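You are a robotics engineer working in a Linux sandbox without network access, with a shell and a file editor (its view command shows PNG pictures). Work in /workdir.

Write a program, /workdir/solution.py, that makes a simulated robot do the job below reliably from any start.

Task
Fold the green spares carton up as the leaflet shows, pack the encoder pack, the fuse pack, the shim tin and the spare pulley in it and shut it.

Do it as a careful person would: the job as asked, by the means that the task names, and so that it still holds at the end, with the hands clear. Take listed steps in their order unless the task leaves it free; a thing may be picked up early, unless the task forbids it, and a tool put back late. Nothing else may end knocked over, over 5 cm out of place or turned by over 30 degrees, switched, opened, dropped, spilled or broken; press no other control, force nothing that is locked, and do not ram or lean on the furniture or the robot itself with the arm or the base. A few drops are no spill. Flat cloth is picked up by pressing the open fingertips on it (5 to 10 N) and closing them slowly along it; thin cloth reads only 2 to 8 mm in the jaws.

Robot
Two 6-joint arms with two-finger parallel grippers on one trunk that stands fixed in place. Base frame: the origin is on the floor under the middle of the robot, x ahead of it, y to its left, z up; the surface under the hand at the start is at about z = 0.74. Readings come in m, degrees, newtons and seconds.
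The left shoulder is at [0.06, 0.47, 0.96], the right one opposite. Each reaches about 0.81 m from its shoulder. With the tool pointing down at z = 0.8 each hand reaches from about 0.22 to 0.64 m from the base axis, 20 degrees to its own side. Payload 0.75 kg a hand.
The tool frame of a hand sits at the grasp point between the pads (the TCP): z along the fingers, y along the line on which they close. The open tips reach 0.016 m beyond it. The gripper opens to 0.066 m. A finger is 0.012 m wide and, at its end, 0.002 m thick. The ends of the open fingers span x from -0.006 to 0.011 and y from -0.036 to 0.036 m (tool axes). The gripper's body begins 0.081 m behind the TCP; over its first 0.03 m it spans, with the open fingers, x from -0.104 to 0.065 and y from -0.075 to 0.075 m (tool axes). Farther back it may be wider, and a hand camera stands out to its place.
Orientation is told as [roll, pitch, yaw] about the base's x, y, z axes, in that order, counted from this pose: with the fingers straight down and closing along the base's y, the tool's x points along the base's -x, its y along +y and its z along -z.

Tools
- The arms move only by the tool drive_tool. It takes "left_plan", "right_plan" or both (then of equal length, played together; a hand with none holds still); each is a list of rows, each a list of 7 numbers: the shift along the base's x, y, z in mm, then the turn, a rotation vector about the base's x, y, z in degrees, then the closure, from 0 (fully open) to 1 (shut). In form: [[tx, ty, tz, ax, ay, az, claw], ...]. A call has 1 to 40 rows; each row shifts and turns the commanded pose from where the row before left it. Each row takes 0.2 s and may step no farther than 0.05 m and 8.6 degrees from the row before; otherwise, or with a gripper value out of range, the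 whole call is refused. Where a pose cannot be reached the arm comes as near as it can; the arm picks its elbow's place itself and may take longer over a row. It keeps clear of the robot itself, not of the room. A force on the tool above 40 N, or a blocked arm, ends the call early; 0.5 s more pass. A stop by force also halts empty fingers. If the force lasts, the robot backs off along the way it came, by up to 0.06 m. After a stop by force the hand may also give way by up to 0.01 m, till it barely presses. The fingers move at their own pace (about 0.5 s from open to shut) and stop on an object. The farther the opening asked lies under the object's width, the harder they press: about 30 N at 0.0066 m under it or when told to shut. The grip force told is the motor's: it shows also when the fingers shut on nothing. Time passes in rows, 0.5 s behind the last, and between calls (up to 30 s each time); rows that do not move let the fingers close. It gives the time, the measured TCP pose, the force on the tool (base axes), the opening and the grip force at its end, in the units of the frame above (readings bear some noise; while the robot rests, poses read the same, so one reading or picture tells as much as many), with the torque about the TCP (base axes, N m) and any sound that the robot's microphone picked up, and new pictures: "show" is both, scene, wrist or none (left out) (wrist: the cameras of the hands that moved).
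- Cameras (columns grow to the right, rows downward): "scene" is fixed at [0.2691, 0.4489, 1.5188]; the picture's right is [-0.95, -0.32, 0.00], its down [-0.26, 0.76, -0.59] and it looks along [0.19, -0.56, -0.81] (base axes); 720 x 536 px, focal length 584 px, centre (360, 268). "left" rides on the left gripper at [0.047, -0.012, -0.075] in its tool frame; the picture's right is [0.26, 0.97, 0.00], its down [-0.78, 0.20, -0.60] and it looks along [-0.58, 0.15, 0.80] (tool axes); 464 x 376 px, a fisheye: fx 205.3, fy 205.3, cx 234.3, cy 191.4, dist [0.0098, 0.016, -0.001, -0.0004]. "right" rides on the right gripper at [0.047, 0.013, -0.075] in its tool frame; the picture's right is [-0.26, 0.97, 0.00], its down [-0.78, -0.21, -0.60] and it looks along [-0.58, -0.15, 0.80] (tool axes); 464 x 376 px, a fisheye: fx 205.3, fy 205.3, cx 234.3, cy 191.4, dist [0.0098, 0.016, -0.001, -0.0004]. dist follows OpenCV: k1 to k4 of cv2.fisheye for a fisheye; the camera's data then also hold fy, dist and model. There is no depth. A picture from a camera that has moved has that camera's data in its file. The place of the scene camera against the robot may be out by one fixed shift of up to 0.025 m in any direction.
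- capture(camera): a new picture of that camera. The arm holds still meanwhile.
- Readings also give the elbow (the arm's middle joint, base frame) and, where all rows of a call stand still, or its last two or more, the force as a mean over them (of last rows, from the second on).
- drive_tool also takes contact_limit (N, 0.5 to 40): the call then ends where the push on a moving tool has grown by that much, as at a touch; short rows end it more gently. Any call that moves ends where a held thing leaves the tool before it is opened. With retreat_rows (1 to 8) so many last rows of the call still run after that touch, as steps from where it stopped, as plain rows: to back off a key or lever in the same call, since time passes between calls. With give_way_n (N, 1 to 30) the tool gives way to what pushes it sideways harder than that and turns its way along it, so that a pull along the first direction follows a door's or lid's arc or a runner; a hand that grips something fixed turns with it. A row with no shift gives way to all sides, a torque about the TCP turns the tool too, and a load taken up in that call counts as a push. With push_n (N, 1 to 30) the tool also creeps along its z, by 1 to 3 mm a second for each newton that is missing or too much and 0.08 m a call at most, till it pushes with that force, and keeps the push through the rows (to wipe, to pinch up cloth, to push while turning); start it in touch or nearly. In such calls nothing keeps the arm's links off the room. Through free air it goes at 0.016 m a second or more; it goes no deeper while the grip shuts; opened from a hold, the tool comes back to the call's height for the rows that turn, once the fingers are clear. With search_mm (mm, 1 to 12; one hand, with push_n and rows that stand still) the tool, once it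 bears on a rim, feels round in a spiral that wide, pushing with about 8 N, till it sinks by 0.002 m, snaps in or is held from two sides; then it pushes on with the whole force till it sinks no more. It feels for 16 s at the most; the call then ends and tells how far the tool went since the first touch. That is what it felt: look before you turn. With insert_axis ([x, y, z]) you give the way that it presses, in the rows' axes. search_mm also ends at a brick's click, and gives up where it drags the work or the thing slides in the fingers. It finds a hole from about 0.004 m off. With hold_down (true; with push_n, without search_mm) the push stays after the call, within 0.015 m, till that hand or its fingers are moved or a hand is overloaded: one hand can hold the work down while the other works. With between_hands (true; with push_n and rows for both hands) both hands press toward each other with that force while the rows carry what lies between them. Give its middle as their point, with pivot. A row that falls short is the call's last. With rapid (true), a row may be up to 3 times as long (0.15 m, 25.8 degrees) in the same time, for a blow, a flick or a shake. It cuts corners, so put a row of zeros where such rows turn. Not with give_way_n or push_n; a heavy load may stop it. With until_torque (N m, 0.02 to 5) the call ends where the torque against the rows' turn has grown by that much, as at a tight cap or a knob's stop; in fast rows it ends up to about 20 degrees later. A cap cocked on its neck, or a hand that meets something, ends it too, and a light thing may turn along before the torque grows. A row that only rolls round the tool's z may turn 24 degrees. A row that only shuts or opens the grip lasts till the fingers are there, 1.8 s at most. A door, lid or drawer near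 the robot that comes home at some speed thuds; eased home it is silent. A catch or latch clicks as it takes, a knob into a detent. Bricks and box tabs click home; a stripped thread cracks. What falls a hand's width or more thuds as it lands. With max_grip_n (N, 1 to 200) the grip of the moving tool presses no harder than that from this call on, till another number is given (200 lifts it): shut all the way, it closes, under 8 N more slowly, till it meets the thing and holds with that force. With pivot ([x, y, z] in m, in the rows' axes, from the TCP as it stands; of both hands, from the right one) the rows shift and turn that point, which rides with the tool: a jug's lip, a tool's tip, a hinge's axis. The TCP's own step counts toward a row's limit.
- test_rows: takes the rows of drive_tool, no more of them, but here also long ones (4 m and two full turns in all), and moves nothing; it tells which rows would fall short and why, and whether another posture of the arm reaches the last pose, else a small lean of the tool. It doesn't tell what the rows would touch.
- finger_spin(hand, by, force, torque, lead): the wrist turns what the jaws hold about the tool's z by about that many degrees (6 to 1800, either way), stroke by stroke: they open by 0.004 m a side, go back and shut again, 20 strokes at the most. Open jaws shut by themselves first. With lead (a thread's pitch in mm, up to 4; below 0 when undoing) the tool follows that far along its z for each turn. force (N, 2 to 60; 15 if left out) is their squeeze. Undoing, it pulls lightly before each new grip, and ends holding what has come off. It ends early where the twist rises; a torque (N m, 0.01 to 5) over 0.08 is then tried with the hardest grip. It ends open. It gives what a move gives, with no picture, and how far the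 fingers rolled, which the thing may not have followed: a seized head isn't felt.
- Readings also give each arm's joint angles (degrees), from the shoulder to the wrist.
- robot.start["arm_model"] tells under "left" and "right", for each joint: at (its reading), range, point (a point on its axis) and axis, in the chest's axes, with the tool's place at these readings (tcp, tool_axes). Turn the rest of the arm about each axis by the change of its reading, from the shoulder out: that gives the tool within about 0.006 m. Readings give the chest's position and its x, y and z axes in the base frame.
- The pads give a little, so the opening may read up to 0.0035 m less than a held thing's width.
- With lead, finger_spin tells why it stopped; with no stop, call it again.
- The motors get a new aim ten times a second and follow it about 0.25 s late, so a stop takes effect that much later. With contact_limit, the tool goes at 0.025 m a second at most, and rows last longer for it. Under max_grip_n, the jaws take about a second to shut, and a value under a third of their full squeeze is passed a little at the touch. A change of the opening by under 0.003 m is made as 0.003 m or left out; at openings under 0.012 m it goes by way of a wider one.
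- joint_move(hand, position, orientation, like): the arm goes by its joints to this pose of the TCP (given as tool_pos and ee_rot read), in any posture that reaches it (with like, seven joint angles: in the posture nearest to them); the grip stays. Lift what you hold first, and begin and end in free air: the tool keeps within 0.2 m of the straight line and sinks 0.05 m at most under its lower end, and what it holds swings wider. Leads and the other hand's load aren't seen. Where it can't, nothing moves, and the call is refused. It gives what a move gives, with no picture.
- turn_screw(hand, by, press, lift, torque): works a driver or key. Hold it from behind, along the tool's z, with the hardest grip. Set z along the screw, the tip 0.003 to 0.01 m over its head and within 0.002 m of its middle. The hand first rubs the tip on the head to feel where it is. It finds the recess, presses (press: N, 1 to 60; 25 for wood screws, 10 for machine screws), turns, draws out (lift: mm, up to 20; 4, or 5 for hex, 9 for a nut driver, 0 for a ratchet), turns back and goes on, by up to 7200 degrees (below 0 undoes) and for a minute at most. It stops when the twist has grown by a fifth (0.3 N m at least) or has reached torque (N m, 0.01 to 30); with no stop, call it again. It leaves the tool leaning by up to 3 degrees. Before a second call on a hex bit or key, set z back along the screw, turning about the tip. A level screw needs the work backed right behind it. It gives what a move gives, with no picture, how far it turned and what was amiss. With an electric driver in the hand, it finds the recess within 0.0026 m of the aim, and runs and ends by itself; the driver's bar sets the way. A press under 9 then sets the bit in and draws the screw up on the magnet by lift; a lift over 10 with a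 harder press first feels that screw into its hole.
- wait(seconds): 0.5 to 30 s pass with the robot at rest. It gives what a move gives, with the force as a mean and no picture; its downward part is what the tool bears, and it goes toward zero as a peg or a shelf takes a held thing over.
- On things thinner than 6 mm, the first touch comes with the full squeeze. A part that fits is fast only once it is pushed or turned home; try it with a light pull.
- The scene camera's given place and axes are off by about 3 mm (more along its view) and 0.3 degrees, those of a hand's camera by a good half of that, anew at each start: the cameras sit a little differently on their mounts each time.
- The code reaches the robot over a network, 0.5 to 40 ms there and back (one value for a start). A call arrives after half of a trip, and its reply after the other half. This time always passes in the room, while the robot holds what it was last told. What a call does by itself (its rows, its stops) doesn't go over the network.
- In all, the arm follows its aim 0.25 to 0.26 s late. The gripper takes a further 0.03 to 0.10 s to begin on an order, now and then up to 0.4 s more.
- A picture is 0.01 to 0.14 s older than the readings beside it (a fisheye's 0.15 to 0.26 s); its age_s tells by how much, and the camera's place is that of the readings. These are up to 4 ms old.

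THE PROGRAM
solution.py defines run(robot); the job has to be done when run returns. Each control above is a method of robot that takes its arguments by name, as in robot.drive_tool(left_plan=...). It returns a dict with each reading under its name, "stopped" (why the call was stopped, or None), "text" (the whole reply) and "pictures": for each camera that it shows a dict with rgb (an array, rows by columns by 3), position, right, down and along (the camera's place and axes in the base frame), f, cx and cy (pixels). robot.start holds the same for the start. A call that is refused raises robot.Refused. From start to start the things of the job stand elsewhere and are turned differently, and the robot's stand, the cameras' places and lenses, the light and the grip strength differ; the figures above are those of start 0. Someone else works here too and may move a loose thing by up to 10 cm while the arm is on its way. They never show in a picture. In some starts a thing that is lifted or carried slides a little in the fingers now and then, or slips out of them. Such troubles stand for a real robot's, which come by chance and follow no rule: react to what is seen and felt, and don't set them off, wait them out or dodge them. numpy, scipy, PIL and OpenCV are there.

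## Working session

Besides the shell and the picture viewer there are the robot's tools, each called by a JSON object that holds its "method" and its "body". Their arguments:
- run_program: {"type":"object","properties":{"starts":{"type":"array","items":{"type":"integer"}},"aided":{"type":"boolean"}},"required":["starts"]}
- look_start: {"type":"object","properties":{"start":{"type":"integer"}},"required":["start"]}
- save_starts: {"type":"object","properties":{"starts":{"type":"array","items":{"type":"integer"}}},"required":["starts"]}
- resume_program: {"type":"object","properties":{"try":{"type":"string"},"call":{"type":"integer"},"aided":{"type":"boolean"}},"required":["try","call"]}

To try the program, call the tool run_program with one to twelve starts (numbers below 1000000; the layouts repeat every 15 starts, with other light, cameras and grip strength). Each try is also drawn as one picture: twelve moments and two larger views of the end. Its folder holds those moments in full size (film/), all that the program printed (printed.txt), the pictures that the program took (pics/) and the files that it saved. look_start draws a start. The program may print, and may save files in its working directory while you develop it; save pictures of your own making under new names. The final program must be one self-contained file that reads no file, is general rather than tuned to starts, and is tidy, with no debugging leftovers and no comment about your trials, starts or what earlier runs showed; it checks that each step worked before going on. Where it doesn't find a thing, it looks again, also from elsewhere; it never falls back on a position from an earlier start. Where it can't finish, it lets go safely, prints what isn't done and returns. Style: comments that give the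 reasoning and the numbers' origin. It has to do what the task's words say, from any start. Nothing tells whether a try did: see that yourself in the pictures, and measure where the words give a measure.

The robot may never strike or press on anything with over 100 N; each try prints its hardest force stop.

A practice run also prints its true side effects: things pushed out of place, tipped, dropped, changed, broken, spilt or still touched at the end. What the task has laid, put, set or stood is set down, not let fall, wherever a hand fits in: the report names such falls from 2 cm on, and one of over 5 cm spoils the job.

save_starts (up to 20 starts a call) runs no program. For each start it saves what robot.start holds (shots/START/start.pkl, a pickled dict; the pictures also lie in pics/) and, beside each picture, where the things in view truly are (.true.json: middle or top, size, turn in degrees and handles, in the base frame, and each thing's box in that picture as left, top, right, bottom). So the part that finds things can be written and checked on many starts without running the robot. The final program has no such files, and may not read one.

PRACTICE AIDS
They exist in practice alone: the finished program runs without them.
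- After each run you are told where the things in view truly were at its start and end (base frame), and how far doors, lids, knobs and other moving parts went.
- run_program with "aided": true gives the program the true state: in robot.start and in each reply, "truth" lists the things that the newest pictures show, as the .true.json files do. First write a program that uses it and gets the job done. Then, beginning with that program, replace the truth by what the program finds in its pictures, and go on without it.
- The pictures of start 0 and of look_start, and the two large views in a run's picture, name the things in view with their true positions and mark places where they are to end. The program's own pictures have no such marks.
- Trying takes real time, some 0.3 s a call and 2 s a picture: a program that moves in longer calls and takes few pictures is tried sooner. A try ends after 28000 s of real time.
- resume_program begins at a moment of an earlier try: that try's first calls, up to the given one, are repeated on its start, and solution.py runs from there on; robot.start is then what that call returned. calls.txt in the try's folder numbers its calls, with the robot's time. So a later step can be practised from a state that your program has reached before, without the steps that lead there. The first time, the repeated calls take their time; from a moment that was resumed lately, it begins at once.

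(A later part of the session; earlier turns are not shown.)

```bash
cd /workdir; ls src dev | head -120; wc -l src/*.py; cat dev/m.sh; cat src/f_front.py
```

```text
dev:
b.sh
drift.py
dry.py
e1.py
e10.py
e2.py
e3.py
e4.py
e5.py
e6.py
e7.py
e8.py
e9.py
ed.py
ends.py
fake.py
final_v1.py
final_v2.py
final_v3.py
geo.py
item_in.py
itemev.py
lay.py
lib0.py
lib1.py
lib2.py
m.sh
map.py
mont.py
o.sh
rl.py
s.sh
sinks.py
src_064
src_072
src_v2
src_v3
src_yaw0
steps.py
t1.py
t10.py
t11.py
t12.py
t13.py
t14.py
t15.py
t16.py
t17.py
t2.py
t3.py
t4.py
t5.py
t6.py
t7.py
t8.py
t9.py
tall.py
tk.sh
tk2.sh
tucks.py
vis0.py
vis1.py
where.py
x1.py
x2.py
x3.py
x4.py
x5.py
x6.py
x7.py
x8.py

src:
a_model.py
b_vision.py
c_items.py
d_arm.py
e_table.py
f_front.py
g_back.py
h_shut.py
i_run.py
z_debug.py
   218 src/a_model.py
   280 src/b_vision.py
   171 src/c_items.py
   387 src/d_arm.py
   344 src/e_table.py
   312 src/f_front.py
   214 src/g_back.py
   221 src/h_shut.py
    83 src/i_run.py
   161 src/z_debug.py
  2391 total
#!/bin/bash
# dev build: src + debug + main given as text or file
cd /workdir; cat src/[a-y]_*.py src/z_debug.py > solution.py; if [ -f "dev/$1" ]; then cat dev/$1 >> solution.py; else echo -e "def main(bot):\n    $1" >> solution.py; fi; python3 -m py_compile solution.py

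# ---------------------------------------------------------------- folding: sides and front

# Card springs back: a crease keeps some 0.6 of the angle it was held at, and takes about ten
# seconds to get there. So each is folded past its right angle, as far as it goes, and held.
DWELL = 9
# A slanted fingertip meets the table at a height of 3 +- 2 mm, and jams if it is pushed along it.
SKIM = 6


def check_fold(bot, name, expected, least):
    bot.carton.angles[name] = expected
    bot.look(bot.near, unsure={name: (0, expected + 20)})
    if bot.carton.angles[name] < least:
        raise Trouble(f'the {name} stands at {bot.carton.angles[name]:.0f} degrees only')


# A finger's edges, from the middle of its tip's inner edge, for a hand that points down.
FINGER = np.array([(x, y, z) for z in np.arange(0, 70, 2.) for x in (-5 - 0.206 * z, 0, 5 + 0.305 * z)
                   for y in (0.07 * z, 2 + min(0.412 * z, 30))])


def touch(name, angles, u, v, R, fingers=(1,)):
    """Where a fingertip is when the finger (1 the near one, -1 the other) just touches a panel's
    outer face, the tip being over the point (u, v) of the flat blank; and the way to push."""
    Q, t = placed(angles)[name]
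    points = np.vstack([FINGER * [1, side, 1] for side in fingers]) @ R.T @ Q + [u, v, 0]
    flat = [i for i in family(name) if NAMES[i] == name or NAMES[i] not in angles]
    on = np.isin(panel_at(points[:, :2]), flat)
    return Q @ V(u, v, -points[on, 2].max()) + t, Q[:, 2]


def round_u(angle, radius, hinge=91.5):
    """A point on the left side's swing, the way out from its hinge and the way on."""
    out = V(0, cosd(angle), sind(angle))
    return V(0, hinge, CARD / 2) + radius * out, out, np.cross((1, 0, 0), out)


def prise_up(bot):
    """No finger gets under flat card, and friction on a flap's edge is too weak to crease it.
    So the far flap is pinned and the whole blank lifted by its near edge: the long lever creases
    the far flap, and the near finger ends under the near one."""
    arm = bot.near
    hover(bot, 0, -104)
    arm.tip = LOWER
    bot.approach(arm, [To((0, 150, 80), SLANT, OPEN), To((0, 146, 22))], moved=False)
    slant_fix = arm.fix
    bot.approach(arm, [To((0, 146, 22), rx(-10))], moved=False)  # nearly upright, the tip keeps the edge
    press_down(bot, (0, -104, CARD), 14)  # after the looks: a flap that is bent already tilts the blank
    edge = V(0, 135.3, 0)
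    bot.glide([To(edge + (0, 8, 7))], within=2)
    bot.move([To(edge + (0, 8, -1), force=-UP), To(edge + (0, 3, -1), force=-UP)], step=4)
    away = arm.frame.axes.T @ (arm.pose[0] - arm.shoulder) * [1, 1, 0]
    away *= 1.2 / norm(away)  # pushing along the arm, where it is stiff

    def poke(angle):
        at, out, on = round_u(angle, 135.3 + 91.5, -91.5)  # the blank turns about the far crease
        return To(at, force=away - 8 * out + on)

    def lift(angle):
        at, _, on = round_u(angle, 214, -91.5)
        return To(at, force=on)

    bot.move([To(edge, force=away + (0, -8, -3))], step=4, rest=1)
    bot.move([poke(a) for a in (0, 0.5, 1, 2, 3, 5, 8, 12, 16, 20, 24, 28)], step=8)
    if arm.at[1] < poke(28).at[1] - 13:  # in free air, this push takes it 17 mm on
        raise Trouble('the fingertip has slipped over the edge')
    bot.wait(4)
    bot.move([poke(a) for a in (24, 20, 16, 12)] + [To(poke(12).at), To(round_u(12, 245, -91.5)[0])], step=12)
    arm.fix = slant_fix
    bot.glide([To((0, 155, 25), SLANT), To((0, 146, 12))], step=15)
    bot.move([To((0, 141, SKIM)), To((0, 123, SKIM))] + [lift(a) for a in (10, 20, 30, 36, 42)], step=12)
    bot.wait(5)
    bot.move([lift(a) for a in (30, 20, 10)] + [To((0, 123, SKIM))], step=15)
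    let_go(bot, 50)
    bot.carton.angles[f'{bot.far.name} side'] = 16
    hold(bot, 0, -15, look=False)


def fold_side(bot):
    lay_out(bot, ASTRAY)
    arm, name = bot.near, bot.mine('side')
    if bot.carton.angles[name] < 10:
        prise_up(bot)
    else:
        hold(bot, 0, -15)
        arm.tip = LOWER
        bot.approach(arm, [To((0, 150, 80), SLANT, OPEN), To((0, 146, 22))], unsure={name: (0, 105)})
        bot.glide([To((0, 143, 9))], within=2)
        bot.move([To((0, 139, SKIM - 1)), To((0, 125, SKIM))], step=6)

    def push(angle, force=0):
        at, _, on = round_u(angle, 33)  # 11 mm under the edge, so that the tip stays on the card
        return To(at, force=force * on)

    bot.move([push(a, 4) for a in np.linspace(15, 110, 7)], step=10, rest=2)
    bot.carton.angles[name] = 110
    bot.look(arm, unsure={name: (80, 130)})
    bot.servo([push(125, 4), push(137, 5), push(145, 7), push(152, 8)], again=1)
    bot.wait(DWELL + 2)
    bot.move([push(a) for a in range(140, 60, -15)] + [To((0, 120, 30))], step=10)
    bot.glide([To((0, 140, 70))])
    ears = [bot.mine('front ear'), bot.mine('back ear')]
    bot.carton.angles.update({name: 95, ears[0]: -42, ears[1]: -42})  # the base has bent the ears out
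    bot.look(arm, unsure={name: (0, 105), ears[0]: (-55, 5), ears[1]: (-55, 5)})
    if bot.carton.angles[name] < 85:
        raise Trouble(f'the {name} has not stayed up')
    # A side that leans in would dig its ear into the base: the inner finger draws it out a little.
    bot.glide([To((0, 130, 60), rx(-12))])
    bot.move([To((0, 130, 16)), To((0, 168, 16), force=(0, 1, 0)), To((0, 150, 16)), To((0, 150, 60))], step=10)
    bot.carton.angles[name] -= 12


def sweep_ear(bot, name, push, top):
    """`push` gives the hand's place for an angle of the ear, a force and a standoff."""
    def start(up):
        return push(bot.carton.angles[name], back=14, up=up)

    known = bot.carton.angles[name]
    way = [To(start(up).at, start(up).R, max(start(up).width, 40)) for up in (75, 46)]  # shut, it sees little
    bot.approach(bot.near, way, unsure={name: (known - 12, known + 12)})
    bot.glide([start(40)], within=2.5)
    bot.move([start(0)], step=12)
    bot.move([push(a, 1.5) for a in np.arange(bot.carton.angles[name], top - 10, 15)], step=10, swing=8)
    bot.servo([push(top, 1.5)], again=1)
    bot.wait(DWELL)
    bot.move([push(a) for a in np.arange(top - 15, 80, -15)] + [push(75, back=7)], step=12, swing=8)
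    bot.glide([push(75, back=7, up=58)], step=20)


def fold_front_ear(bot):
    """The ear is taken in the fork of the fingers and pushed low down, by a finger that leans
    back and rolls with it. Pushed at its top, it would bend the side with it."""
    lay_out(bot, ASTRAY)
    hold(bot, 24, -44)
    bot.near.tip = BETWEEN

    def push(angle, force=0, back=0, up=0):
        along, width = V(-cosd(angle), -sind(angle), 0), np.interp(angle, (10, 45), (48, 28))
        R = turn(along * np.clip(angle / 7, 0, 16)) @ rz(min(0.75 * angle, 92))
        angles = {'left side': bot.carton.angles[bot.mine('side')], 'left front ear': angle}
        at, on = touch('left front ear', angles, -99, 103, R)
        return To(at - back * on + up * UP - R[:, 1] * width / 2, R, width, force * on)

    sweep_ear(bot, bot.mine('front ear'), push, 133)  # to spring back to 80 and lie against the wall
    check_fold(bot, bot.mine('front ear'), 80, 68)


def raise_front_wall(bot):
    """The far hand lifts the carton by its side, for the near finger to get under the front."""
    lay_out(bot, ASTRAY)
    near, far, R = bot.near, bot.far, rx(-48)
    aside = rz(-18) @ R  # keeps the camera off the robot's platform
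    near.tip, far.tip = LOWER, BETWEEN
    side = bot.carton.angles[f'{far.name} side']

    def pinch(lift, radius=24, width=0):
        tilt = ry(lift / 4.2)  # the carton rocks on its lid's end, 240 mm off: 4.2 mm to the degree
        at = V(200, 0, 0) + tilt @ V(-235, -91.5 - radius * cosd(side), 1.5 + radius * sind(side))
        return To(at, tilt @ rx(90 - side + min(lift / 3, 6)), width)

    under = V(-140, 65, SKIM + 2)  # 23 mm in: in the air the carton turns with the far hand's error
    bot.approach(far, [pinch(0, 95, 33), pinch(0, 62, 33)])
    bot.approach(near, [To(under + (0, 37, 90), aside, OPEN), To(under + (0, 35, 22))], moved=False)
    bot.glide([To(under + (0, 33, 8))], [pinch(0, 52, 33)], within=2)
    bot.move(far=[pinch(0, width=33), pinch(0)], step=15, rest=3, max_grip_n=20)
    bot.move(far=[pinch(28)], step=10, rest=1)
    bot.move([To(under + (0, 32, 2)), To(under)], step=10)
    bot.move(far=[pinch(2), pinch(2, width=33)], step=12, rest=2, max_grip_n=200)
    bot.move(far=[pinch(0, 80, 33)], step=15)
    hold(bot, 60, -25, 15, look=False)
    bot.look(near, unsure={'front wall': (0, bot.carton.angles['front wall'] + 32)})

    def push(angle, force=3.5):
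        out, on = V(-cosd(angle), 0, sind(angle)), V(sind(angle), 0, cosd(angle))
        at = V(-61.5 - 12, 72, 1.5 - 12) + 72 * out - 1.5 * on
        return To(at, rz(min(0, (angle - 60) * 0.4)) @ R, force=force * on)

    bot.move([push(a) for a in (20, 30, 45, 60)], step=10)
    bot.servo([push(a) for a in (75, 86, 88)])  # past 90 it would shut the sides out
    bot.wait(DWELL)
    bot.move([push(a, 0) for a in (80, 65, 50, 42)], step=12)
    bot.glide([To(push(42).at + (0, 40, 25))], step=20)
    check_fold(bot, 'front wall', 52, 40)


def square_sides(bot):
    """A crease rests anywhere in a band of 13 degrees, and the work on ears and front leaves
    the sides at its outer end. The inner wall cannot be rolled over them then. So both hands
    nudge them upright, which also keeps the carton in its place."""
    flip = V(1, -1, 1)

    def both(*way):
        return way, [To(to.at * flip, to.R * np.outer(flip, flip), OPEN, to.force * flip) for to in way]

    def push(angle, force=0, back=0, up=0):
        at, _, on = round_u(angle, 33)
        return To(at - (back + CARD / 2) * on + up * UP, SLANT, OPEN, force * on)

    bot.near.tip, bot.far.tip = LOWER, LOWER * flip
    for arm, way in zip((bot.near, bot.far), both(push(75, back=25, up=60), push(75, back=25, up=10))):
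        bot.approach(arm, way, moved=arm is bot.near)
    bot.glide(*both(push(75, back=6)), within=2.5)
    bot.move(*both(push(75), push(88, 1.5), push(98, 3)), step=4, rest=4)
    bot.move(*both(push(88), push(75, back=8)), step=5)
    bot.glide(*both(push(75, back=20, up=50)))


SPRUNG_BACK = {'front wall': 51, 'wall top': 20, 'inner wall': 30}  # if the tabs do not hold
PINCHED_AT = 56  # v of a tab


def push_roll_up(bot):
    """A roll that has sprung back lies on the ears, where a push from above gets nowhere. So the
    hand leans, for its outer finger to push the front wall up while the inner one keeps the roll down."""
    lean, top = ry(-25), -69 - 43 * cosd(bot.carton.angles['front wall'])

    def outer(u, z, width, force=(0, 0, 0)):
        return To(V(u, PINCHED_AT, z) + lean[:, 0] * width / 2, lean @ rz(90), width, force)

    bot.approach(bot.near, [outer(top - 4, 105, 46), outer(top - 4, 75, 46)])
    bot.glide([outer(top - 4, 48, 46)], within=2)
    bot.move([outer(top - 4, 29, 46, (0, 0, -1))], step=6, rest=1)
    bot.servo([outer(u, 28, 43, (3, 0, -2)) for u in np.linspace(top + 6, -62, 4)], axes=(1, 1, 0))


def roll_inner_wall(bot):
    """One finger rolls the inner wall over; the other comes down outside the front wall.
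    Returns the force that keeps them down."""
    arm, v, R = bot.near, PINCHED_AT, rz(90)
    bot.carton.angles.update({'left side': 89, 'right side': 89})
    hold(bot, 60, -25, 15)
    start = bot.carton.angles['front wall']
    bent = bot.carton.angles['wall top'] + bot.carton.angles['inner wall']  # if it has sprung back out
    rest, arm.tip = start + bent, BETWEEN

    def roll(angle, force=0, drag=0, back=0):
        """`angle` is the sum of the three creases."""
        front = np.interp(angle, (rest, min(175, 90 + 1.6 * bent)), (start, 90))
        top = min(angle - front, 92)
        at, on = touch('inner wall', {'front wall': front, 'wall top': top, 'inner wall': angle - front - top},
                       -141 - max(0, 90 - angle) / 5, v, R, (-1,))
        width = 24 if angle < 85 else 56  # narrow near the robot's platform
        force = force * min(1, (angle - rest) / 40) * on + drag * np.cross((0, -1, 0), on)
        return To(at - back * on - (width / 2, 0, 0), R, width, force)

    def sink(u, z, width, force):
        """`u` is the inner finger's. The wall's end gets past it in jaws over 47 mm wide, so they narrow first."""
        return To((u - width / 2, v, z), R, width, (2, 0, -force))

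    if rest > 140:
        push_roll_up(bot)
        start, rest = 90, 160
    else:
        first = roll(rest, back=7 + bent / 4)
        bot.approach(arm, [To(first.at + (0, 20, 55), R, first.width), To(first.at + (0, 0, 30))])
        bot.glide([first], within=2)
        bot.move([roll(a, 2.5) for a in np.r_[rest, np.arange(rest + 10, 82, 10)]], step=12)
    bot.carton.angles.update(SPRUNG_BACK)
    rolls = (88, 3), (100, 5), (120, 6), (140, 6), (160, 6), (178, 7, 1), (195, 8, 2), (208, 8, 3)
    extra = bot.servo([roll(*r) for r in rolls if r[0] > rest + 5])
    # The wall's end sticks to the pad. So the jaws narrow on the way down, which draws the wall top
    # over; were they to shut at one height, they would buckle it upward.
    sinks = (-39, 29, 42, 6), (-33, 24, 37, 6), (-28, 19, 37, 6), (-26, 14, 37, 6), (-28, 9, 34, 6), (-31, 5, 31, 4)
    return bot.servo([sink(*s) for s in sinks], extra, (0, 0, 1))


def press_tabs_home(bot):
    """With the wall still pinched, the far hand presses on its top; the tabs click into their
    slots as the pinch opens."""
    near, far = bot.near, bot.far
    let_go(bot)
    bot.carton.angles.update({'left side': 90, 'right side': 90, 'left front ear': 90, 'right front ear': 90,
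                              'front wall': 90, 'wall top': 75, 'inner wall': 105})
    bot.approach(far, [To((-56, -60, 80), rx(20), OPEN)])
    bot.glide(far=[To((-56, -60, 55), width=0)], within=2)
    for force in (4, 12, 19, 26):
        bot.move(far=[To((-56, -60, 46), force=-force * UP)], step=4, rest=2)
        if far.borne > 29:  # another 7 N would come too near the robot's stop at 40
            break
    bot.move([To(width=20)], rest=3)
    here = far.at
    bot.move(far=[To(here), To(here + 10 * UP)], step=5)
    bot.glide([To(near.at + 70 * UP)], [To((-56, -90, 100), width=OPEN)], step=20)
    if not bot.clicked:
        bot.carton.angles.update(SPRUNG_BACK)
        raise Trouble('the tabs have not clicked')


def lock_front(bot):
    lay_out(bot, ASTRAY)
    arm = bot.near
    if bot.carton.angles['front wall'] < 78:
        bot.clicked = False
        square_sides(bot)
        press = roll_inner_wall(bot)
        foot = To((arm.at[0] - 14, PINCHED_AT, 5), width=0, force=press)
    else:  # after a mishap, with the inner wall jammed on the base or already home
        arm.tip, foot = BETWEEN, To((-58, PINCHED_AT, 6), width=0)
        bot.carton.angles.update({'wall top': 80, 'inner wall': 100})
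        bot.approach(arm, [To((-58, PINCHED_AT, 105), rz(90), 40), To((-58, PINCHED_AT, 75))])
        bot.glide([To((-58, PINCHED_AT, 54))], within=2)
        bot.move([To(foot.at)], step=8)
    bot.pinch(arm, [foot], 'double wall')  # at its foot, the jaws bring the tabs over their slots
    if arm.at[2] > 16:
        raise Trouble('the inner wall has slipped past the finger')
    bot.carton.pose[:2] += arm.frame.axes[:2, 0] * (arm.at[0] + 63 - arm.opening / 2)
    bot.use(bot.side, on_carton=True)
    press_tabs_home(bot)
    bot.carton.angles.update({'wall top': 90, 'inner wall': 90})
    check_fold(bot, 'front wall', 90, 82)
```

```bash
cd /workdir; cat src/d_arm.py
```

```text
# ---------------------------------------------------------------- the arms

DOWN = np.diag([-1., 1, -1])  # the tool's axes with the fingers down, closing along y
OPEN = 66.
BETWEEN, LOWER = V(3, 0, 16), V(3, OPEN / 2, 16)  # between the fingertips; the near one, open
HELD = V(*product((-30, 34), (-22, 22), (0, 24)))  # a box round the largest item in the fingers
# Links and ranges as in robot.start['arm_model'], whose third joint never moves.
UPPER_ARM, FOREARM, HAND = V(60, 0, 300), 300., 200.
LOWEST, HIGHEST = V(-172, -101, 16, -172, -102, -172), V(172, 68, 175, 172, 123, 172)
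# Measured by pressing on the table (N m/rad) and by reversing each joint (degrees).
STIFFNESS = V(67, 270, 210, 40, 110, 10)
SLACK = V(0.12, 0.68, 0.44, 0.11, 0.19, 0.12)


def forward(shoulder, q):
    upper = rz(q[0]) @ ry(q[1])
    lower = upper @ ry(q[2])
    R = lower @ rz(q[3]) @ ry(q[4]) @ rz(q[5])
    return shoulder + upper @ UPPER_ARM + FOREARM * lower[:, 2] + HAND * R[:, 2], R


def inverse(shoulder, p, R, near):
    """Joint angles for a pose, the nearest to `near`. Out of reach, the elbow is straight."""
    wrist = p - HAND * R[:, 2] - shoulder
    upper, kink = norm(UPPER_ARM), np.arctan2(UPPER_ARM[0], UPPER_ARM[2])
    bend = np.arccos(np.clip((wrist @ wrist - upper ** 2 - FOREARM ** 2) / (2 * upper * FOREARM), -1, 1))
    pitch = (np.arctan2(norm(wrist[:2]), wrist[2]) - kink
             - np.arctan2(FOREARM * np.sin(bend), upper + FOREARM * np.cos(bend)))
    arm = np.degrees([np.arctan2(wrist[1], wrist[0]), pitch, bend + kink])
    M = (rz(arm[0]) @ ry(arm[1] + arm[2])).T @ R
    q = np.r_[arm, np.degrees([np.arctan2(M[1, 2], M[0, 2]), np.arccos(np.clip(M[2, 2], -1, 1)),
                               np.arctan2(M[2, 1], -M[2, 0])])]
    flipped = q * [1, 1, 1, 1, -1, 1] + [0, 0, 0, 180, 0, 180]
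    return near + min((wrap(q - near), wrap(flipped - near)), key=lambda d: abs(d).sum())


def in_range(q):
    return bool(np.all((q > LOWEST) & (q < HIGHEST)))


class To:
    """A point on a hand's way: where its tip is, how it is turned from fingers-down, how wide
    it is open (None: as before) and the force it exerts there."""

    def __init__(self, at=None, R=None, width=None, force=(0, 0, 0)):
        self.at, self.R, self.width, self.force = at, R, width, V(*force)


class Frame:
    """Upright axes on the table, mirrored left to right if side is -1."""

    def __init__(self, pose=(0, 0, 0), side=1):
        self.origin, self.mirror = V(*pose[:2], TABLE), np.diag([1., side, 1])
        self.axes = rz(pose[2]) @ self.mirror


def jacobian(shoulder, q, tip):
    """What a degree of each joint does to a point of the tool (mm, base axes) and to the
    tool's attitude (degrees, its own axes)."""
    p, R = forward(shoulder, q)
    moved = [forward(shoulder, q + d) for d in np.eye(6) * 0.01]
    return np.stack([np.r_[P - p + (Q - R) @ tip, np.degrees((R.T @ Q)[[2, 0, 1], [1, 2, 0]])]
                     for P, Q in moved], 1) / 0.01


class Lag:
    """How far an arm stops short of its aim, learnt by a Kalman filter as it moves. Each joint
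    lags by its slack (friction) in the sense it last moved in, by its sag under gravity and by
    some 0.2 degrees that hold only near a posture. The last six figures are the shift and turn
    from the aim as counted here to the robot's own, which is never told."""

    def __init__(self):
        self.sense = np.zeros(6)
        self.x = np.r_[SLACK, 0, -1.4, np.zeros(16)]
        self.P = np.diag(np.r_[0.2 * SLACK, 0.1, 0.7, 0.5, 0.1, 0.3, 0.1, [0.2] * 6, np.zeros(6)] ** 2)

    def lose_aim(self, shoulder, q):
        """At the start and after a stop, the robot's aim is what keeps the arm where it is."""
        self.sense[:], self.x[18:] = 0, 0
        self.x[18:21] = self.aim(shoulder, q, 0)[0] - forward(shoulder, q)[0]
        self.P[18:], self.P[:, 18:] = 0, 0
        self.P[18:, 18:] = np.diag([4, 4, 6, 1, 1, 0.5]) ** 2

    def follow(self, change):
        self.sense = np.clip(self.sense + change / 0.1, -1, 1)
        keep = np.ones(24)
        keep[12:18] = np.exp(-norm(change) / 30)
        self.x *= keep
        self.P = self.P * np.outer(keep, keep) + np.diag(1 - keep ** 2) * 0.2 ** 2

    def terms(self, q):
        forearm = sind(q[1] + q[2])
        levers = 1, (sind(q[1] + 11) + forearm) / 1.4, forearm, 1, 1, 1
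        return np.c_[np.diag(self.sense), np.diag(levers), np.eye(6)]

    def aim(self, shoulder, q, load):
        p, R = forward(shoulder, q + self.terms(q) @ self.x[:18] + load)
        return p - self.x[18:21], R @ turn(-self.x[21:])

    def learn(self, shoulder, q, aim):
        aimed = inverse(shoulder, aim[0] + self.x[18:21], aim[1] @ turn(self.x[21:]), q)
        k = abs(self.sense) == 1
        miss = (aimed - q - self.terms(q) @ self.x[:18])[k].clip(-3, 3)
        H = np.c_[self.terms(q), -np.linalg.inv(jacobian(shoulder, q, np.zeros(3)))][k]
        noise = V(0.1, 0.15, 0.15, 0.3, 0.15, 0.3)[k]
        gain = self.P @ H.T @ np.linalg.inv(H @ self.P @ H.T + np.diag(noise ** 2))
        self.x += gain @ miss
        self.P -= gain @ H @ self.P


class Arm:
    """Turns a way for the fingertip into rows that allow for friction, load and sag."""

    def __init__(self, name, side, reading):
        self.name, self.side, self.shoulder = name, side, V(60, 470 * side, 960)
        self.frame, self.tip, self.lag, self.load = Frame(), BETWEEN, Lag(), None
        self.mount, self.fixes, self.fix, self.hold_fix = np.zeros(3), [], np.zeros(6), None
        self.q = V(-55 * side, 20, 75, 0, 85, -55 * side)
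        self.read(reading)
        self.width = self.opening
        self.restart()

    def read(self, reading):
        angles = reading[self.name + '_ee_rot']
        self.pose = (np.array(reading[self.name + '_tool_pos']) * 1000,
                     Rotation.from_euler('xyz', angles, degrees=True).as_matrix() @ DOWN)
        self.opening = reading[self.name + '_width'] * 1000
        self.borne = reading[self.name + '_force'][2]  # on the way down, friction adds some 4 N

    def restart(self):
        self.aim = self.goal = self.pose
        self.q, self.force = self.joints(self.pose), np.zeros(3)
        self.lag.lose_aim(self.shoulder, self.q)

    def settle(self):
        """Makes where the hand is its goal. No joint has to move then, so none lags."""
        self.goal, self.q, self.lag.sense[:] = self.pose, self.joints(self.pose), 0

    def set_out(self, push=(0, 0, 0)):
        """Friction will act against the way still to go from here, and against a push (mm)."""
        self.q = self.joints((self.pose[0] - self.frame.axes @ push, self.pose[1]))

    def joints(self, pose):
        return inverse(self.shoulder, *pose, self.q)

    def as_read(self, at, R):
        """The reading at which the tip truly is at `at` and the tool truly turned by R."""
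        f = self.frame
        R = f.axes @ R @ f.mirror @ DOWN
        return f.origin + f.axes @ at - R @ f.mirror @ self.tip - self.fix[:3], turn(-self.fix[3:]) @ R

    def as_true(self, p, R):
        f, R = self.frame, turn(self.fix[3:]) @ R
        return f.axes.T @ (p + self.fix[:3] + R @ f.mirror @ self.tip - f.origin), f.axes.T @ R @ DOWN @ f.mirror

    @property
    def at(self):
        return self.as_true(*self.pose)[0]

    def levers(self):
        """Metres that the tip moves, in the frame's axes, for a radian of each joint."""
        J = jacobian(self.shoulder, self.q, self.frame.mirror @ self.tip)
        return self.frame.axes.T @ np.degrees(J[:3]) / 1000

    def spring(self):
        """The tip's stiffness in N/mm."""
        J = self.levers()
        return np.linalg.inv(J / STIFFNESS @ J.T) / 1000

    def make_up(self, force, at, axes=(1, 1, 1)):
        """`force`, grown by most of what the tip still lacks to get to `at` along the given axes."""
        return np.clip(force + 0.6 * self.spring() @ ((at - self.at) * axes) * axes, -9, 9)

    def sway(self, at):
        """The same for the waist alone, which is soft and has next to no friction."""
        lever = self.levers()[:, 0]
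        return 0.8 * STIFFNESS[0] * lever * (lever @ (at - self.at) / 1000) / (lever @ lever) ** 2

    def path(self, way, step, swing):
        (p, R), width, force = self.as_true(*self.goal), self.width, self.force
        path, Q = [], self.frame.mirror @ self.frame.axes  # the wrist's roll counts from straight ahead
        for to in way:
            P = p if to.at is None else V(*to.at)
            a = lean_and_yaw(Q @ R)
            by = 0 * a if to.R is None else lean_and_yaw(Q @ to.R) - a
            width = width if to.width is None else to.width
            n = int(max(norm(P - p) / step, norm(by) / swing, norm(to.force - force) / 5) + 0.999) or 1
            path += [(p + (P - p) * s, Q.T @ turn((a + by * s)[:3]) @ rz((a + by * s)[3]), width,
                      force + (to.force - force) * s) for s in np.arange(1, n + 1) / n]
            p, R, _, force = path[-1]
        return path

    def check(self, path):
        q = self.q
        for at, R, _, _ in path:
            before, q = q, inverse(self.shoulder, *self.as_read(at, R), q)
            if np.any((q < np.minimum(LOWEST, before - 0.5)) | (q > np.maximum(HIGHEST, before + 0.5))):
                raise Trouble(f'the {self.name} arm cannot reach')

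    def row(self, at, R, width, force):
        """The row that takes the hand on to one point of a path."""
        self.goal, self.width, self.force = self.as_read(at, R), width, force
        q = self.joints(self.goal)
        self.lag.follow(q - self.q)
        self.q = q
        p, R = self.lag.aim(self.shoulder, q, np.degrees(force @ self.levers() / STIFFNESS))
        shift, by = p - self.aim[0], rotvec(R @ self.aim[1].T)
        share = 1 / max(1, norm(shift) / 49, norm(by) / 8.5)  # the limits of a row
        self.aim = self.aim[0] + share * shift, turn(share * by) @ self.aim[1]
        return [float(x) for x in (*(share * shift), *(share * by), np.clip(1 - width / OPEN, 0, 1))]

    def learn(self):
        """To be called at rest in free air."""
        self.q = self.joints(self.pose)
        self.lag.learn(self.shoulder, self.q, self.aim)


class Stopped(Trouble):
    """The robot has ended a move early."""


class Bot:
    """The robot and what is known of the table. `near` is the arm on the side that the frame
    calls left and does the work; `far` mostly holds the carton."""

    def __init__(self, robot):
        self.robot = robot
        self.arms = Arm('left', 1, robot.start), Arm('right', -1, robot.start)
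        self.table, self.carton, self.holder, self.place = Table(), None, None, None
        self.clicked = False
        self.use(1)

    def use(self, side, on_carton=False):
        self.side, self.on_carton = side, on_carton
        self.near, self.far = self.arms[::side]
        for arm in self.arms:
            arm.frame = Frame(self.carton.pose if on_carton else (0, 0, 0), side)

    def mine(self, name):
        """The full name of the near arm's 'side', 'wing', ..."""
        return f'{self.near.name} {name}'

    def note(self, reading):
        for arm in self.arms:
            arm.read(reading)
        self.clicked |= 'click' in reading['text']
        if reading['stopped']:
            for arm in self.arms:
                arm.restart()
            raise Stopped(reading['stopped'])
        for arm in self.arms:
            if f'{arm.name} hand out of reach' in reading['text']:
                arm.restart()
                raise Trouble(f'the {arm.name} hand has not got where it was sent')

    def pinch(self, arm, way, what):
        """Shuts a hand on the double front wall. The jaws may be late, or a fingertip stuck on the base."""
        self.move(**self.way(arm, way), step=12, rest=4, max_grip_n=200)
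        if arm.opening > 11:
            self.move(**self.way(arm, [To(arm.at + 2 * UP, force=3 * UP)]), rest=6)
        if not 4 < arm.opening < 14:
            raise Trouble(f'the {what} is not in the fingers')

    def wait(self, seconds):
        self.note(self.robot.wait(seconds=seconds))

    def move(self, near=(), far=(), step=25, swing=6, rest=0, **options):
        """Plays ways for one or both hands, then `rest` rows of standing still."""
        paths = {arm: arm.path(way, step, swing) for arm, way in ((self.near, near), (self.far, far)) if way}
        rows = max(map(len, paths.values())) + rest
        for arm, path in paths.items():
            arm.check(path)
            path += [path[-1]] * (rows - len(path))
        for i in range(0, rows, 40):
            plans = {arm.name + '_plan': [arm.row(*point) for point in path[i:i + 40]]
                     for arm, path in paths.items()}
            try:
                reading = self.robot.drive_tool(**plans, **options)
            except self.robot.Refused as refusal:
                reading = dict(self.robot.wait(seconds=0.5), stopped=str(refusal))
            self.note(reading)

    def glide(self, near=(), far=(), within=None, step=40):
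        """A move through free air, corrected till the tips are `within` mm of their goals."""
        for _ in range(3):
            self.move(near, far, step=step, swing=7.5, rest=2)
            for arm, way in ((self.near, near), (self.far, far)):
                if way:
                    arm.learn()
            near, far = ([To()] if way and within and norm(arm.at - arm.as_true(*arm.goal)[0]) > within else ()
                         for arm, way in ((self.near, near), (self.far, far)))
            if not near and not far:
                return

    def way(self, arm, way):
        """`way` as the argument that move and glide take for that arm."""
        return {'near' if arm is self.near else 'far': way}

    def view(self, arm):
        """A picture from a hand at rest. Its fix is expected near the mean of the last ones:
        it changes by some 3 mm and a degree with the posture."""
        picture = self.robot.capture(camera=arm.name)['pictures'][arm.name]
        tcp, R = arm.pose
        if arm.fixes:
            fix = np.mean(arm.fixes[-6:], 0) * [0.8, 0.8, 1, 1, 1, 0.9]  # or it drifts with the carton's pose
            return View(picture, tcp, R @ arm.mount, fix, (4, 4, 3, 2, 2, 1.5))
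        return View(picture, tcp, R @ arm.mount, arm.fix, (7, 7, 5, 3, 3, 3))

    def look(self, arm, moved=True, unsure=()):
        """Finds the carton from where a hand is, and with it that hand's fix. `moved` tells that
        it may have been touched since it was last seen. Returns the view."""
        view = self.view(arm)
        if arm.load:
            view.hide(arm.pose[0] + view.fix[:3] + HELD @ arm.pose[1].T)
        found = locate(self.carton, view, (6, 6, 3) if moved else (1, 1, 0.5), unsure)
        if found is None:
            raise Trouble('the carton does not look as expected')
        self.carton, arm.fix = found, view.fix
        arm.fixes.append(view.fix)
        if self.holder:
            self.holder.anchor = self.holder.arm.pose[0]
        self.use(self.side, self.on_carton)
        return view

    def approach(self, arm, way, moved=True, unsure=()):
        """Goes along a way that ends near the carton and looks; again if that was not there."""
        for _ in range(3):
            self.glide(**self.way(arm, way))
            goal, R = arm.as_true(*arm.goal)
            try:
                self.look(arm, moved, unsure)
            except Trouble:  # more of it shows from farther back
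                self.glide(**self.way(arm, [To(goal + 45 * R[:, 2])]))
                self.look(arm, True, unsure)
                self.glide(**self.way(arm, [To(goal, R)]))
                return
            here = arm.as_true(*arm.goal)[0]
            arm.goal = arm.as_read(here, R)  # the next move puts the attitude right, too
            if norm(here - goal) < 20:
                return
            way, moved = way[-1:], True
        raise Trouble('the carton is not where it was seen')

    def servo(self, way, extra=(0, 0, 0), axes=(1, 1, 1), again=0, **options):
        """Takes the near hand through points in touch with the card. After each, `extra` force
        is added for what it still falls short along the given axes (the waist yields 5 mm to a
        newton), and the holder is braced against the push. Returns that force."""
        extra = V(*extra) * axes
        for to in way + way[-1:] * again:
            force, at, far = to.force + extra, to.at, ()
            if self.holder:
                at, far = at + self.holder.drift(), [To(force=self.holder.force(force))]
            for last in (False, False, True):
                self.near.set_out()
                try:
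                    self.move([To(at, to.R, to.width, force)], far, **options)
                    break
                except Stopped as stop:  # card that slides between the fingers counts as lost
                    if last or 'left the tool' not in str(stop):
                        raise
            extra = self.near.make_up(extra, at, axes)
            if self.holder:
                self.holder.brace()
        return extra


class Holder:
    """A hand that holds the carton where it has got hold of it."""

    def __init__(self, arm, press, grip):
        """It presses down with one force and can bear the other sideways."""
        self.arm, self.press, self.grip = arm, -press * UP, grip
        self.anchor, self.extra = arm.pose[0], np.zeros(3)

    def force(self, push):
        """The table's friction takes about half of a push on the carton."""
        along = self.extra - 0.5 * push * [1, 1, 0]
        return self.press + along / max(1, norm(along) / self.grip)

    def drift(self):
        """How far the carton has been pushed along with the hand."""
        return self.arm.frame.axes.T @ (self.arm.pose[0] - self.anchor) * [1, 1, 0]

    def brace(self):
        self.extra[:2] = np.clip(self.extra - 0.5 * self.arm.spring() @ self.drift(), -8, 8)[:2]
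```

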